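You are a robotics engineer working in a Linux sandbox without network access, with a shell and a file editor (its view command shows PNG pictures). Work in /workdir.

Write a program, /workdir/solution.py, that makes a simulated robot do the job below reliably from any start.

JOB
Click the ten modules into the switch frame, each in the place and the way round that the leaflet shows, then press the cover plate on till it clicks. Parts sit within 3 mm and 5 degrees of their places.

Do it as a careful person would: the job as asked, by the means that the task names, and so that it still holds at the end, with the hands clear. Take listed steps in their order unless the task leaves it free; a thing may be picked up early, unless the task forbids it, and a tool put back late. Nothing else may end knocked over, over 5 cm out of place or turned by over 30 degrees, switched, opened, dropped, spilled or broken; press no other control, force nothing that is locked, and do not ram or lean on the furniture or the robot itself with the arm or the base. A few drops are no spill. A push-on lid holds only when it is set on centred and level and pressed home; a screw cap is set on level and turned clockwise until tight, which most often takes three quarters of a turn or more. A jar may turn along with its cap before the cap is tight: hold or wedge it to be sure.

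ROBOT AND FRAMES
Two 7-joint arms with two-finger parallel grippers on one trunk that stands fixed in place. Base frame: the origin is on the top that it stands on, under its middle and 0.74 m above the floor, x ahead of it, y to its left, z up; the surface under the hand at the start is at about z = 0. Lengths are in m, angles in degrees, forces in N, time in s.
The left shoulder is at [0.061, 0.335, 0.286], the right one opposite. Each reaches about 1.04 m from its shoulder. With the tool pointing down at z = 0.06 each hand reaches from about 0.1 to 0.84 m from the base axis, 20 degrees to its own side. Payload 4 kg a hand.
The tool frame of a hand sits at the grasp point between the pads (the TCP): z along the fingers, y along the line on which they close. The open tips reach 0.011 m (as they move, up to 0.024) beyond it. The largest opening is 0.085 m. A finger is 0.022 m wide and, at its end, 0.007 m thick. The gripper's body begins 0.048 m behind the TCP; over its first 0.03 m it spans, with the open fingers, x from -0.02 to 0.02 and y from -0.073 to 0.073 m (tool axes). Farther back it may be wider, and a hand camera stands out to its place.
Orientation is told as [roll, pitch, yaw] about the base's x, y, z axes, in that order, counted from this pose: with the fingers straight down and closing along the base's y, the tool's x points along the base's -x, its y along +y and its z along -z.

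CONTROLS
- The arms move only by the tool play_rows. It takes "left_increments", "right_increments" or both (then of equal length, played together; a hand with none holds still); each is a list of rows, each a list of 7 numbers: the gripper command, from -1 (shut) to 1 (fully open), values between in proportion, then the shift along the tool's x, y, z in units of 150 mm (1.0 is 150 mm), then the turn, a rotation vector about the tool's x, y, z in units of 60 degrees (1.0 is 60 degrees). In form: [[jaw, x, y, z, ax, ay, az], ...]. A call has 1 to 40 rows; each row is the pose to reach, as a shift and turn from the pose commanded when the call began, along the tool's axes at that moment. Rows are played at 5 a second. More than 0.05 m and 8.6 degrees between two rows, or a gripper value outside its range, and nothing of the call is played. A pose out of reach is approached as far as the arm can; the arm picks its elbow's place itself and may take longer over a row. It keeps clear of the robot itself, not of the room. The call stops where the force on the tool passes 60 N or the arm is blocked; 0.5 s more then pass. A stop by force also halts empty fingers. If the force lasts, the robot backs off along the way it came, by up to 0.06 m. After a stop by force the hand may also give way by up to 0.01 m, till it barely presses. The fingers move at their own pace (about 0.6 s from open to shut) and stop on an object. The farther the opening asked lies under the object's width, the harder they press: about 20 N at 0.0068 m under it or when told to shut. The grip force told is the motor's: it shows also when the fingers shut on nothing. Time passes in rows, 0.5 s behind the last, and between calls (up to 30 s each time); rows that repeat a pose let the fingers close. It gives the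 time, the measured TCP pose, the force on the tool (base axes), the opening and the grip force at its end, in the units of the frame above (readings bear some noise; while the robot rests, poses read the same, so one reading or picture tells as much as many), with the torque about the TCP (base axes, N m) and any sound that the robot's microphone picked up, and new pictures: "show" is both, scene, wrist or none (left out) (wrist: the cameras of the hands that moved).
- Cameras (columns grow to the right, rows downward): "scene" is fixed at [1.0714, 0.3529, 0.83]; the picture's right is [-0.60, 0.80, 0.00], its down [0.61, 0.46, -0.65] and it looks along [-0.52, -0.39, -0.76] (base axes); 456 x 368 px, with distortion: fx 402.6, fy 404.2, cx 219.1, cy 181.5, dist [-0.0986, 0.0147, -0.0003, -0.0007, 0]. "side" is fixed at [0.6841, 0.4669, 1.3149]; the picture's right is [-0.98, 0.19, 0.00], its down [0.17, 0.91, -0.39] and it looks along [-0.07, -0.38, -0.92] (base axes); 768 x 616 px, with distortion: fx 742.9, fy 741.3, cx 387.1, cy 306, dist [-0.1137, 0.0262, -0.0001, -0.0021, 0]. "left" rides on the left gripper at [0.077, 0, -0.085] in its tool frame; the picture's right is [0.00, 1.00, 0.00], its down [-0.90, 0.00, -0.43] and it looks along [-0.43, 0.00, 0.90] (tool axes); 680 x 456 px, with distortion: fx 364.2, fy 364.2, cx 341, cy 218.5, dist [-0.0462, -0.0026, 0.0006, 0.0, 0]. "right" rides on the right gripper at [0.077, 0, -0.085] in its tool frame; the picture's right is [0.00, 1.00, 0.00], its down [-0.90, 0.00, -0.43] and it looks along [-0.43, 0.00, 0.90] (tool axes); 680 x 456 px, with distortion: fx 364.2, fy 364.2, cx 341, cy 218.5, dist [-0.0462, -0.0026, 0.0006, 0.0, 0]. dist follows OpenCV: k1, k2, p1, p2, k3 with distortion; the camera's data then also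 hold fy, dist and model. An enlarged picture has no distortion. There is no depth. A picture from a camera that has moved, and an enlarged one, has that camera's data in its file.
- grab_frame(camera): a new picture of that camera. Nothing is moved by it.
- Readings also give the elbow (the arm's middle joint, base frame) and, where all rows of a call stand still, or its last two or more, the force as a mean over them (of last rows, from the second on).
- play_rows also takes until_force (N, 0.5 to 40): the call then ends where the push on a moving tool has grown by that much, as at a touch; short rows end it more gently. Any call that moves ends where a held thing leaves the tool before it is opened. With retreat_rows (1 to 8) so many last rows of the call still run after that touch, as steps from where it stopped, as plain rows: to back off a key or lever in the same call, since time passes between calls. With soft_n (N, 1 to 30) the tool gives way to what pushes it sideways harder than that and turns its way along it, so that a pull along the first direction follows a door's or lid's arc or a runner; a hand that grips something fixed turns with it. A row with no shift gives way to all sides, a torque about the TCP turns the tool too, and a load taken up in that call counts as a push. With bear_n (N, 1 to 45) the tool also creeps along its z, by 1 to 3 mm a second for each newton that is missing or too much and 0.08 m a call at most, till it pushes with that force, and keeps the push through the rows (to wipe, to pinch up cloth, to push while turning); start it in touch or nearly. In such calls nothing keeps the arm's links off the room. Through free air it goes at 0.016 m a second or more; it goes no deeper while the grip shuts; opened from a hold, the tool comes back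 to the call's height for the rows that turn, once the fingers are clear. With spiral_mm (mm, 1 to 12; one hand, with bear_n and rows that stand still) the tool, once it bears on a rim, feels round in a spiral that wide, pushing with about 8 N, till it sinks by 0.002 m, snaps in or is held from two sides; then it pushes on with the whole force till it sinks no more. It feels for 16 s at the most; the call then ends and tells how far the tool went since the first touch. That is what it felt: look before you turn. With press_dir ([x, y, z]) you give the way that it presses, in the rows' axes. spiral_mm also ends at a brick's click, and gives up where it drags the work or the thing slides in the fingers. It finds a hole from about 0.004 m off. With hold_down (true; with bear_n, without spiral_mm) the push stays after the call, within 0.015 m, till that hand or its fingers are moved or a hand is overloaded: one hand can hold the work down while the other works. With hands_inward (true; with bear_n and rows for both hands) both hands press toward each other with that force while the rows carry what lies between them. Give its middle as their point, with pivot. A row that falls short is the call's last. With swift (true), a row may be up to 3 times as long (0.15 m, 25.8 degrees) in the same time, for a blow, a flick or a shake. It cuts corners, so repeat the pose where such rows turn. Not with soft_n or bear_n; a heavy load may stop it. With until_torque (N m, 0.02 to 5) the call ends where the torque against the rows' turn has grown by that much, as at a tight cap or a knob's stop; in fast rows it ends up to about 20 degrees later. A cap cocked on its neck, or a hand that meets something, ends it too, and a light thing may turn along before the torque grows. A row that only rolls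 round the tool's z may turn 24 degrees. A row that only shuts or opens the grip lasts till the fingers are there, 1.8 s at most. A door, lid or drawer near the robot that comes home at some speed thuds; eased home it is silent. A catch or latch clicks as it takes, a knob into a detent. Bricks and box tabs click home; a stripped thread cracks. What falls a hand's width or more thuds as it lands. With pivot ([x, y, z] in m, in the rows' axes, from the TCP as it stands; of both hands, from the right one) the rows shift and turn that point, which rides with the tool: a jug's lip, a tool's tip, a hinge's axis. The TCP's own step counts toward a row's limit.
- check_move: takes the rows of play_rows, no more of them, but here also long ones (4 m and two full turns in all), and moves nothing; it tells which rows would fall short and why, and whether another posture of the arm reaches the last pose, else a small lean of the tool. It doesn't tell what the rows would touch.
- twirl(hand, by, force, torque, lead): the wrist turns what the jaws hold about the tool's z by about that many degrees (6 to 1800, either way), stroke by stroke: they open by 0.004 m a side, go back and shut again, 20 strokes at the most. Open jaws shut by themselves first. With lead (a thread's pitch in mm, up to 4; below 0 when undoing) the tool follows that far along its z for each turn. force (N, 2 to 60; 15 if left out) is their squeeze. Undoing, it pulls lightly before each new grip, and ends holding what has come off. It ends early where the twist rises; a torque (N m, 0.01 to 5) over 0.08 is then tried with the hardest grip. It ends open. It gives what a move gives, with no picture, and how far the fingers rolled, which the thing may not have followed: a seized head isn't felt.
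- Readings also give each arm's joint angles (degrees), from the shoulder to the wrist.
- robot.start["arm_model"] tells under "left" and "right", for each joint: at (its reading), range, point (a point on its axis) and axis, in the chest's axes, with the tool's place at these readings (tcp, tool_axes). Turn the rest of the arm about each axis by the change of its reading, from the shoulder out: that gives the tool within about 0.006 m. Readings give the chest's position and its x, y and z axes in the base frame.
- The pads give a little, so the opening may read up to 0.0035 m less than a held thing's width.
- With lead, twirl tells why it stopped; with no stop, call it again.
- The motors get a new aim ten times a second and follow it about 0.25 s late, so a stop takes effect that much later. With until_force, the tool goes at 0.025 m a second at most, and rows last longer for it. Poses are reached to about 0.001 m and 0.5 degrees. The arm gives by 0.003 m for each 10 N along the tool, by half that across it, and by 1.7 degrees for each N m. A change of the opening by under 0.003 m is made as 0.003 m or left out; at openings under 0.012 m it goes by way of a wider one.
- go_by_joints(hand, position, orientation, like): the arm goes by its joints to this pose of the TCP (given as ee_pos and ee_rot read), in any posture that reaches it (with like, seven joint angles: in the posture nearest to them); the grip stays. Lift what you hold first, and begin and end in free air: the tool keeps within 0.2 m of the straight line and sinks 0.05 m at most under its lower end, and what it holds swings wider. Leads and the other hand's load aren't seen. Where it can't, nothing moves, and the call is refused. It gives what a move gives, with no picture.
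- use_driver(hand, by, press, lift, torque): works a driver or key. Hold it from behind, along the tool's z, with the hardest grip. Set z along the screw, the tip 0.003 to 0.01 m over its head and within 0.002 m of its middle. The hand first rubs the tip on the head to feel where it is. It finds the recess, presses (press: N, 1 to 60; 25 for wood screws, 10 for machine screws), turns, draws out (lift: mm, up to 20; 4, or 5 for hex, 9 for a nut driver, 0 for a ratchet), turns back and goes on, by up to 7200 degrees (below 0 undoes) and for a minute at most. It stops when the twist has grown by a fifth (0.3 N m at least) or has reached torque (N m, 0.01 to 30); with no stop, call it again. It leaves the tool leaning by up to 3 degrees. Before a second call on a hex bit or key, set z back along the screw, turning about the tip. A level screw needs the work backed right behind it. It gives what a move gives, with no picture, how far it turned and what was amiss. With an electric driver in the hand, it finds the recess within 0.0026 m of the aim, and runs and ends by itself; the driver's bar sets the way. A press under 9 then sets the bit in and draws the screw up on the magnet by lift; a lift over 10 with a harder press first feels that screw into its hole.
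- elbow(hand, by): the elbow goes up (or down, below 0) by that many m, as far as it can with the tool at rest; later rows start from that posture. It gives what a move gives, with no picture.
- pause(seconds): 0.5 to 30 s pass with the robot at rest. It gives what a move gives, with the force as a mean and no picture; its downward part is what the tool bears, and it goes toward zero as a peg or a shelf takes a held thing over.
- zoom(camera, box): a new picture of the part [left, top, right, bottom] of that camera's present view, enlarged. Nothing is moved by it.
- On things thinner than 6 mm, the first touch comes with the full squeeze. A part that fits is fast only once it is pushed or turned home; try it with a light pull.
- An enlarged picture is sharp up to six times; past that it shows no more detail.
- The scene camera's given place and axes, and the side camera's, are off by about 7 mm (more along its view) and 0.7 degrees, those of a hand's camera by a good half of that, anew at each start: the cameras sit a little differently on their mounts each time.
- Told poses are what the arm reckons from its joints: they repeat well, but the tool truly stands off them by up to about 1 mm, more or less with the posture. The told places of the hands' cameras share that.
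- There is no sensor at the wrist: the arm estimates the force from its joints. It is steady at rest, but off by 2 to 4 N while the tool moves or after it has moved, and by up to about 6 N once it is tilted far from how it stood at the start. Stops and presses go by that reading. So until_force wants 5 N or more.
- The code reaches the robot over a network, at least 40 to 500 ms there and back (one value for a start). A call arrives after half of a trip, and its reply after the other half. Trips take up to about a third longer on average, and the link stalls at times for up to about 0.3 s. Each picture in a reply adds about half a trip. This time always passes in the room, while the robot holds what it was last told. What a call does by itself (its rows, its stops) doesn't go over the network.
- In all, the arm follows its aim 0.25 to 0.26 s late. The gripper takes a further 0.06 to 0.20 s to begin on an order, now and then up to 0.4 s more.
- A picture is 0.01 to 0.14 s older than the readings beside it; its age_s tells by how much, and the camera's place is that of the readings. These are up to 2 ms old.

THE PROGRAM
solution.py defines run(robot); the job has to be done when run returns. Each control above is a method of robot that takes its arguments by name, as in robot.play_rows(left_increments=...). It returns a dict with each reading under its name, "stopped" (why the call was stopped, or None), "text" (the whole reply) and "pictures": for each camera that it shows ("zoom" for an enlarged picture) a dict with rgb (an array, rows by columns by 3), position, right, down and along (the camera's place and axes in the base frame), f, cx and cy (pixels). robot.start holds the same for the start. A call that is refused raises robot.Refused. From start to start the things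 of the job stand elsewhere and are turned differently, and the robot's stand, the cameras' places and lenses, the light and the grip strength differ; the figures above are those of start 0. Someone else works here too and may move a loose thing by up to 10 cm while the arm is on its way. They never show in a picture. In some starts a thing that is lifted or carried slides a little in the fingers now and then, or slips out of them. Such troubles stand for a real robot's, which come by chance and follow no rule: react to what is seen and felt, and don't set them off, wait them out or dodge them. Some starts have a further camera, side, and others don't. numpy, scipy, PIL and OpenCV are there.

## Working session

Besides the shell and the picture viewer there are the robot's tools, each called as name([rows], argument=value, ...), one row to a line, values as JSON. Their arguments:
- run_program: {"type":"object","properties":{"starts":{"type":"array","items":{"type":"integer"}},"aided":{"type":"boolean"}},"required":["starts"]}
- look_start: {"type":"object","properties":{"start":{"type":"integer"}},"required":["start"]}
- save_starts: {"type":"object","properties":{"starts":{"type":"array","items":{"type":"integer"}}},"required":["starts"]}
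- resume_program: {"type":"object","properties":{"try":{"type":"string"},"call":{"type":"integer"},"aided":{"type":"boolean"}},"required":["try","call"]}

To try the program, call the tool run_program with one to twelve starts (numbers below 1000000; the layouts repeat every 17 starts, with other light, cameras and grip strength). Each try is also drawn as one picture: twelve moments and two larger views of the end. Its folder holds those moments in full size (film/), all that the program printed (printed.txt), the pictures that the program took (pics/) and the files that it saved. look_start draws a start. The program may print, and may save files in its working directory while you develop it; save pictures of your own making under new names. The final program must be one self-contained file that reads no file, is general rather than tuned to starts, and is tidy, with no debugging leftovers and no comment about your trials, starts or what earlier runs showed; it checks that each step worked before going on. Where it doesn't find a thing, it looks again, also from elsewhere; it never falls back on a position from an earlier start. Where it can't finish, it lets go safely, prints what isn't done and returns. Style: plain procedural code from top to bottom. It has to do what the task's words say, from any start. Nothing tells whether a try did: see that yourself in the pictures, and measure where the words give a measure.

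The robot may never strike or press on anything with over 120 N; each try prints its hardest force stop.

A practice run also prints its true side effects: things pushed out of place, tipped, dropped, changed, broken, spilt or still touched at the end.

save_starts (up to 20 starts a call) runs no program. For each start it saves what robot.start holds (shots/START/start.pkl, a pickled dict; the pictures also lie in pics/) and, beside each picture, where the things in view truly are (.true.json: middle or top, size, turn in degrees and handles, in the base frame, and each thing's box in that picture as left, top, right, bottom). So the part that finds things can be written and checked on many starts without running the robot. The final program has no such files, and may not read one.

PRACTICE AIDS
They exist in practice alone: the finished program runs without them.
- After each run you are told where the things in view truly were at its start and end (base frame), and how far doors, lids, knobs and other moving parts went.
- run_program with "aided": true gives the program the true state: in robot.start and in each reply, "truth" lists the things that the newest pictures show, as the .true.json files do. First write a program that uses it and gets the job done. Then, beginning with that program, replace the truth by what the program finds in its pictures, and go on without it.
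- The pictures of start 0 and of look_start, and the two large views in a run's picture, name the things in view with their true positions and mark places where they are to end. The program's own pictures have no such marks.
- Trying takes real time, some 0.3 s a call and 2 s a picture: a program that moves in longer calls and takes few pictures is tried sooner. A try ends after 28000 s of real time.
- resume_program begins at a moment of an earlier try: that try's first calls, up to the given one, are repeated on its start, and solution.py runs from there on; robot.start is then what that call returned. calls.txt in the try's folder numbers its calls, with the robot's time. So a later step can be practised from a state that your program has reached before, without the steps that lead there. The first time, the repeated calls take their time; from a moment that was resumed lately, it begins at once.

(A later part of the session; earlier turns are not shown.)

View /workdir/start0/pics/000_side.png

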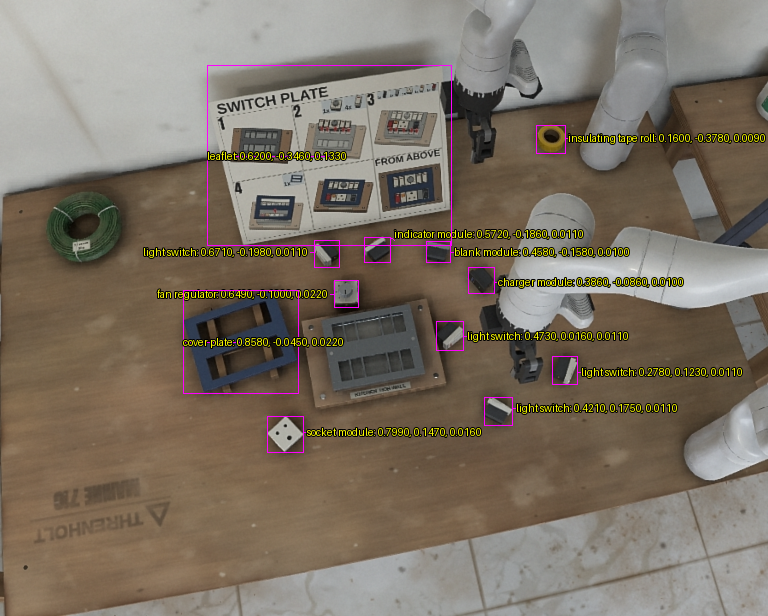

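```bash
cd /workdir && ls runs/011_start54321 | head -30; ls runs/011_start54321/film; grep -v ' slide\|travel' runs/011_start54321/log.txt | cut -c1-200 | head -120; ls shots
```

```text
calls.pk
calls.txt
film
film.png
log.txt
pics
printed.txt
solution.py
v003_1_wide.jpg
v005_2_flat.jpg
v007_3_flat.jpg
v009_4_flat.jpg
v011_5_flat.jpg
v013_6_flat.jpg
v016_7_flat.jpg
v018_8_flat.jpg
v021_9_flat.jpg
v024_10_flat.jpg
v026_11_flat.jpg
v028_12_wide.jpg
v030_13_flat.jpg
v032_14_mod.jpg
v034_15_mod.jpg
v036_16_mod.jpg
v038_17_mod.jpg
v040_18_mod.jpg
v042_19_mod.jpg
v044_20_mod.jpg
v046_21_mod.jpg
v048_22_mod.jpg
00_0s.png
01_50s.png
02_105s.png
03_156s.png
04_220s.png
05_312s.png
06_388s.png
07_540s.png
08_742s.png
09_918s.png
10_1072s.png
11_1237s.png
[5 21s] flat ('(618.0 27.1 51.7 | 0.3 0.5)', 0.98)
[7 25s] flat ('(617.5 23.7 51.8 | 0.4 0.5)', 1.0)
[9 30s] flat ('(618.8 26.9 50.7 | 0.3 0.3)', 0.98)
[11 42s] flat ('(622.3 24.8 51.8 | 0.4 0.2)', 1.0)
[13 46s] flat ('(621.0 22.4 51.9 | 0.3 0.2)', 1.0)
[13 46s] cal left (619.9 24.2 48.4 | -0.2 0.0) [-0.11 -0.92  3.38] [-0.12 -0.48  0.29]
[16 53s] flat ('(621.4 23.6 42.1 | 0.0 0.3)', 0.95)
[18 67s] flat ('(617.9 23.4 42.9 | -0.0 0.3)', 0.99)
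[18 67s] vias 1
[21 72s] flat ('(622.5 24.8 43.3 | 0.0 0.2)', 0.99)
[21 72s] vias 1
[24 84s] flat ('(620.8 21.3 42.2 | 0.1 0.3)', 0.98)
[26 86s] flat ('(620.7 21.3 42.4 | 0.1 0.2)', 0.98)
[26 86s] cal right (619.8 22.1 48.4 | -0.0 0.0) [-0.74  1.03 -5.96] [-0.1  -0.06  0.05]
[30 98s] flat ('(863.3 -92.1 26.0 | 9.2 0.7)', 0.94)
[32 102s] module near [0.222 0.126] (0, 'side', array([226.7, 127.1,  10.5]), '(241.9 129.9 9.0 | -169.3 84.6)') judged [(1.0, 0.69), (0.64, 0.47), (0.61, 0.46)]
[34 105s] module near [0.285 0.083] (0, 'side', array([289.3,  82.8,  10.4]), '(301.7 73.6 8.9 | -216.8 84.6)') judged [(0.97, 0.8), (0.6, 0.53), (0.61, 0.49)]
[36 109s] module near [ 0.296 -0.163] (0, 'side', array([ 306.4, -168.5,   10.4]), '(302.8 -183.5 8.9 | 76.5 84.6)') judged [(1.0, 0.74), (0.59, 0.72), (0.56, 0.48)]
[38 112s] module near [ 0.396 -0.122] (0, 'side', array([ 400.4, -125. ,   10.4]), '(415.1 -129.7 9.0 | -198.0 84.6)') judged [(1.0, 0.72), (0.64, 0.55), (0.47, 0.68)]
[40 115s] module near [ 0.485 -0.167] (0, 'side', array([ 485.4, -165.4,   10.4]), '(494.9 -153.2 9.0 | -127.9 84.6)') judged [(0.98, 0.78), (0.32, 0.68), (0.52, 0.44)]
[42 118s] module near [ 0.484 -0.1  ] (1, 'upright', array([489.7, -95.8,  15.8]), '(489.7 -95.8 0.3 | 94.1 0.0)') judged [(1.0, 0.8), (1.0, 0.8), (1.0, 0.8)]
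[44 123s] module near [0.498 0.196] (0, 'side', array([497.2, 195.4,  10.5]), '(485.0 204.8 9.0 | -37.4 84.6)') judged [(1.0, 0.75), (0.64, 0.72), (0.26, 0.72)]
[46 126s] module near [0.57  0.136] (0, 'side', array([570.9, 135.5,  10.5]), '(563.8 121.9 9.0 | 62.5 84.6)') judged [(1.0, 0.8), (0.55, 0.73), (0.53, 0.5)]
[48 129s] module near [ 0.71  -0.122] (1, 'upright', array([ 707.3, -116.6,   15.8]), '(707.3 -116.6 0.3 | 63.9 0.0)') judged [(1.0, 0.8), (1.0, 0.8), (0.56, 0.53)]
[56 148s] module near [ 0.158 -0.378] None judged [(0.02, 0.51), (-0.02, 0.45), (-0.1, 0.44)]
[58 151s] module near [ 0.332 -0.274] (0, 'side', array([ 333.5, -275.6,   10.4]), '(336.6 -290.7 8.9 | -258.4 84.6)') judged [(0.98, 0.74), (0.68, 0.47), (0.59, 0.55)]
[58 151s] PARTS 10 [(array([ 0.158, -0.378]), array([0.038, 0.034])), (array([0.662, 0.391]), array([0.013, 0.254]))]
[60 156s] again fan regulator/upright2 (490.9 -95.9 1.3 | 4.1 0.0) judged [(1.0, 0.8), (1.0, 0.8)]
[60 156s] plan_fit fan regulator/upright2 (490.9 -95.9 1.3 | 4.1 0.0) (0, 2) ('right', 0, array([ 23.,  55., -18.,  52.,  15.,  74., -37.]))
[63 163s] again fan regulator/upright2 (490.9 -95.0 1.2 | 4.2 0.0) judged [(1.0, 0.8), (1.0, 0.8)]
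[67 171s] vias 1
[73 186s] held: slip [-0.12  0.86  0.05] [ 0.1 -0.2  0.1] True like 0.92 sup 0.94 gap 0.0444 1
[74 186s] frame seen [ 0.1 -0.2  0.4] 0.3
[79 196s] play_rows None ['heard: snap']
[79 196s] PRESS True
[82 200s] frame seen [-0.1 -0.1  0.3] 0.4
[83 200s] HEIGHT in slot 1.2 fan regulator/upright2 (619.8 -14.0 27.7 | 180.0 0.5)
[85 204s] again socket/upright2 (707.7 -117.0 1.3 | 63.9 0.0) judged [(1.0, 0.8), (1.0, 0.8)]
[85 204s] plan_move None/side (494.9 -153.2 9.0 | -127.9 84.6) right tilt 0 w 0.0446 gap 0.06 cost 3.8 -> side (364.2 1.5 8.9 | -60.0 84.6)
[88 213s] again None/side (496.1 -152.7 9.3 | -128.0 84.6) judged [(0.9, 0.8), (0.9, 0.8)]
[94 223s] held: slip [ 0.11  0.91 -0.66] [ 0.1 -0.6 -0.2] True like 1.00 sup 1.00 gap 0.0444 1
[98 231s] plan_move None/side (363.7 1.3 8.9 | -60.0 84.6) right tilt -40 w 0.0446 gap 0.06 cost 4.4 -> upright (416.0 84.0 0.0 | -30.0 0.0)
[99 234s] vias 2
[103 241s] again None/side (362.0 1.9 9.2 | -60.3 84.6) judged [(0.8, 0.8), (0.82, 0.8)]
[107 249s] vias 2
[111 256s] held: slip [-0.58  0.08  0.18] [ 0.  3. -0.] True like 0.89 sup 1.00 gap 0.0444 1
[116 264s] again indicator/upright (413.9 84.9 0.6 | 149.5 0.0) judged [(0.97, 0.8), (0.97, 0.8)]
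[116 264s] plan_move None/side (301.7 73.6 8.9 | -216.8 84.6) right tilt 10 w 0.0446 gap 0.06 cost 3.5 -> side (359.8 -13.5 8.9 | -240.0 84.6)
[119 273s] look_again SETBACK a module is not where it was
[119 273s] next_module_step SETBACK a module is not where it was
[119 273s] recovered None
[123 278s] module near [0.23  0.069] (0, 'side', array([230. ,  68.7,  10.4]), '(241.4 58.4 8.9 | -222.2 84.6)') judged [(0.96, 0.8), (0.52, 0.5), (0.46, 0.44)]
[123 278s] PARTS 10 [(array([0.36 , 0.386]), array([0.014, 0.124]))]
[123 278s] plan_move None/side (241.4 58.4 8.9 | -222.2 84.6) right tilt 50 w 0.0446 gap 0.06 cost 7.0 -> side (405.5 -23.8 8.9 | -210.0 84.6)
[124 282s] vias 1
[127 295s] again None/side (243.9 58.1 9.1 | -222.3 84.6) judged [(0.97, 0.8), (0.97, 0.8)]
[133 306s] held: slip [ 2.13  0.53 -1.81] [-0.1  4.1  0.2] True like 0.95 sup 0.99 gap 0.0444 1
[135 310s] play_rows stopped in row 12 (right hand): the force on the tool changed by as mu []
[137 314s] plan_move None/side (405.0 -23.7 8.9 | -210.0 84.6) right tilt -30 w 0.0446 gap 0.06 cost 4.7 -> upright (392.0 -16.0 0.0 | 150.0 0.0)
[138 316s] vias 2
[142 324s] again None/side (405.8 -24.5 8.7 | -210.2 84.5) judged [(0.92, 0.8), (0.92, 0.8)]
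[146 332s] vias 2
[150 340s] held: slip [-0.57  0.26 -0.34] [ 0.1 -0.3  0. ] True like 0.82 sup 1.00 gap 0.0444 1
[155 347s] again charger/upright (392.2 -16.1 -0.0 | -29.8 0.1) judged [(1.0, 0.8), (1.0, 0.8)]
[155 347s] plan_move None/side (415.1 -129.7 9.0 | -198.0 84.6) left tilt -40 w 0.0446 gap 0.06 cost 6.6 -> upright (612.0 232.0 0.0 | -120.0 0.0)
[155 347s] plan_way SETBACK no free way for the arm
[155 347s] next_module_step SETBACK no free way for the arm
[155 347s] recovered None
[155 347s] plan_move None/side (302.8 -183.5 8.9 | 76.5 84.6) right tilt -40 w 0.0446 gap 0.06 cost 5.4 -> upright (344.0 148.0 0.0 | 150.0 0.0)
[156 355s] vias 2
[160 363s] again None/side (303.9 -182.4 9.6 | 76.2 84.5) judged [(1.0, 0.79), (1.0, 0.79)]
[164 371s] vias 3
[169 380s] held: slip [-1.17  0.08  0.72] [-0.   4.   0.1] True like 0.96 sup 0.96 gap 0.0449 1
[174 388s] again light switch/upright (345.2 147.2 0.8 | -30.1 0.1) judged [(0.59, 0.7), (0.99, 0.8)]
[174 388s] plan_fit light switch/upright (345.2 147.2 0.8 | -30.1 0.1) (0, 0) ('right', 0, array([ 28.,  64.,   5.,  30.,  -5.,  85., -26.]))
[175 390s] vias 1
[178 394s] again light switch/upright (344.3 147.6 1.1 | -30.1 0.1) judged [(1.0, 0.8), (1.0, 0.8)]
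[182 402s] vias 2
[189 416s] held: slip [-0.01  0.93 -0.55] [ 0.1 -0.4 -0. ] True like 0.94 sup 0.96 gap 0.0444 1
[190 416s] frame seen [-0.  -0.   0.5] 0.2
[197 432s] PRESS False
[200 436s] frame seen [ 0.1 -0.5  0.6] 0.2
[201 436s] HEIGHT in slot 2.4 light switch/upright (676.2 -14.6 29.3 | -180.0 0.6)
[207 447s] play_rows None ['heard: snap']
[207 447s] PRESS True
[208 448s] play_rows stopped in row 4 (right hand): the held thing left the tool; the comma []
[208 448s] FLANGE PRESS True
[208 448s] plan_move None/side (563.8 121.9 9.0 | 62.5 84.6) left tilt -40 w 0.0446 gap 0.06 cost 4.9 -> upright (608.0 188.0 0.0 | 90.0 0.0)
[212 459s] again None/side (564.6 123.3 9.6 | 62.3 84.5) judged [(1.0, 0.76), (0.87, 0.74)]
[216 468s] vias 1
[219 474s] held: slip [0.42 0.5  1.83] [ 0.2  1.8 -0. ] True like 0.99 sup 0.98 gap 0.0444 1
[224 482s] again blank/upright (608.2 186.7 1.1 | 89.8 0.0) judged [(0.51, 0.7), (0.9, 0.8)]
[224 482s] plan_move None/side (485.0 204.8 9.0 | -37.4 84.6) left tilt -30 w 0.0446 gap 0.06 cost 5.2 -> upright (616.0 276.0 0.0 | -90.0 0.0)
[225 485s] vias 1
[228 494s] again None/side (486.5 206.4 10.6 | -37.6 84.6) judged [(0.99, 0.8), (0.99, 0.8)]
[232 502s] vias 1
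[235 511s] held: slip [-1.04  0.49  1.27] [-0.1  0.7  0.1] True like 0.97 sup 0.92 gap 0.0444 1
[240 519s] again light switch/upright (615.6 277.0 0.8 | 89.9 0.0) judged [(1.0, 0.8), (1.0, 0.8)]
[240 519s] plan_fit light switch/upright (615.6 277.0 0.8 | 89.9 0.0) (0, 1) ('left', 0, array([ 31.,  63.,   5.,  34.,  -5.,  83., -28.]))
[241 520s] vias 1
[244 525s] again light switch/upright (616.5 276.5 1.6 | 89.8 0.0) judged [(1.0, 0.8), (1.0, 0.8)]
[252 542s] held: slip [-0.11 -0.7   0.13] [ 0.2  2.6 -0.2] True like 0.89 sup 0.83 gap 0.0444 1
[253 542s] frame seen [0.1 1.9 0.6] 0.4
[258 552s] play_rows None ['heard: snap']
[258 552s] PRESS True
[261 557s] frame seen [0.4 1.8 0.6] 0.4
[262 557s] HEIGHT in slot 1.0 light switch/upright (653.9 -12.1 27.7 | 179.8 0.4)
[262 557s] plan_move None/side (336.6 -290.7 8.9 | -258.4 84.6) right tilt 50 w 0.0446 gap 0.06 cost 6.5 -> upright (344.0 148.0 0.0 | 120.0 0.0)
[266 571s] again None/side (336.9 -289.8 8.9 | -258.3 84.5) judged [(1.0, 0.76), (1.0, 0.76)]
[270 579s] vias 2
[274 586s] held: slip [0.9  0.17 0.15] [ 0.  -0.2  0. ] True like 0.98 sup 0.91 gap 0.0444 1
[278 595s] vias 1
[281 599s] again light switch/upright (343.4 148.1 0.8 | -59.7 0.0) judged [(1.0, 0.8), (1.0, 0.8)]
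[281 599s] plan_fit light switch/upright (343.4 148.1 0.8 | -59.7 0.0) (0, 3) ('right', 0, array([ 28.,  50.,  -6.,  62.,   5.,  68., -34.]))
[284 608s] again light switch/upright (344.4 148.8 1.4 | -59.7 0.0) judged [(1.0, 0.8), (1.0, 0.8)]
[293 626s] held: slip [ 0.08  0.6  -0.19] [ 0.  -0.4  0.1] True like 0.94 sup 0.96 gap 0.0444 1
[294 626s] frame seen [ 0.  -0.   0.3] 0.1
[301 642s] PRESS False
[304 646s] frame seen [-0.1 -0.3  0.4] 0.3
[305 646s] HEIGHT in slot 2.7 light switch/upright (586.0 -14.1 29.2 | 179.9 0.5)
0
1
10
1000
1001
1002
11
12
13
14
15
16
17
18
19
2
3
30
33
34
35
4
5
50
54321
6
7
8
9
```

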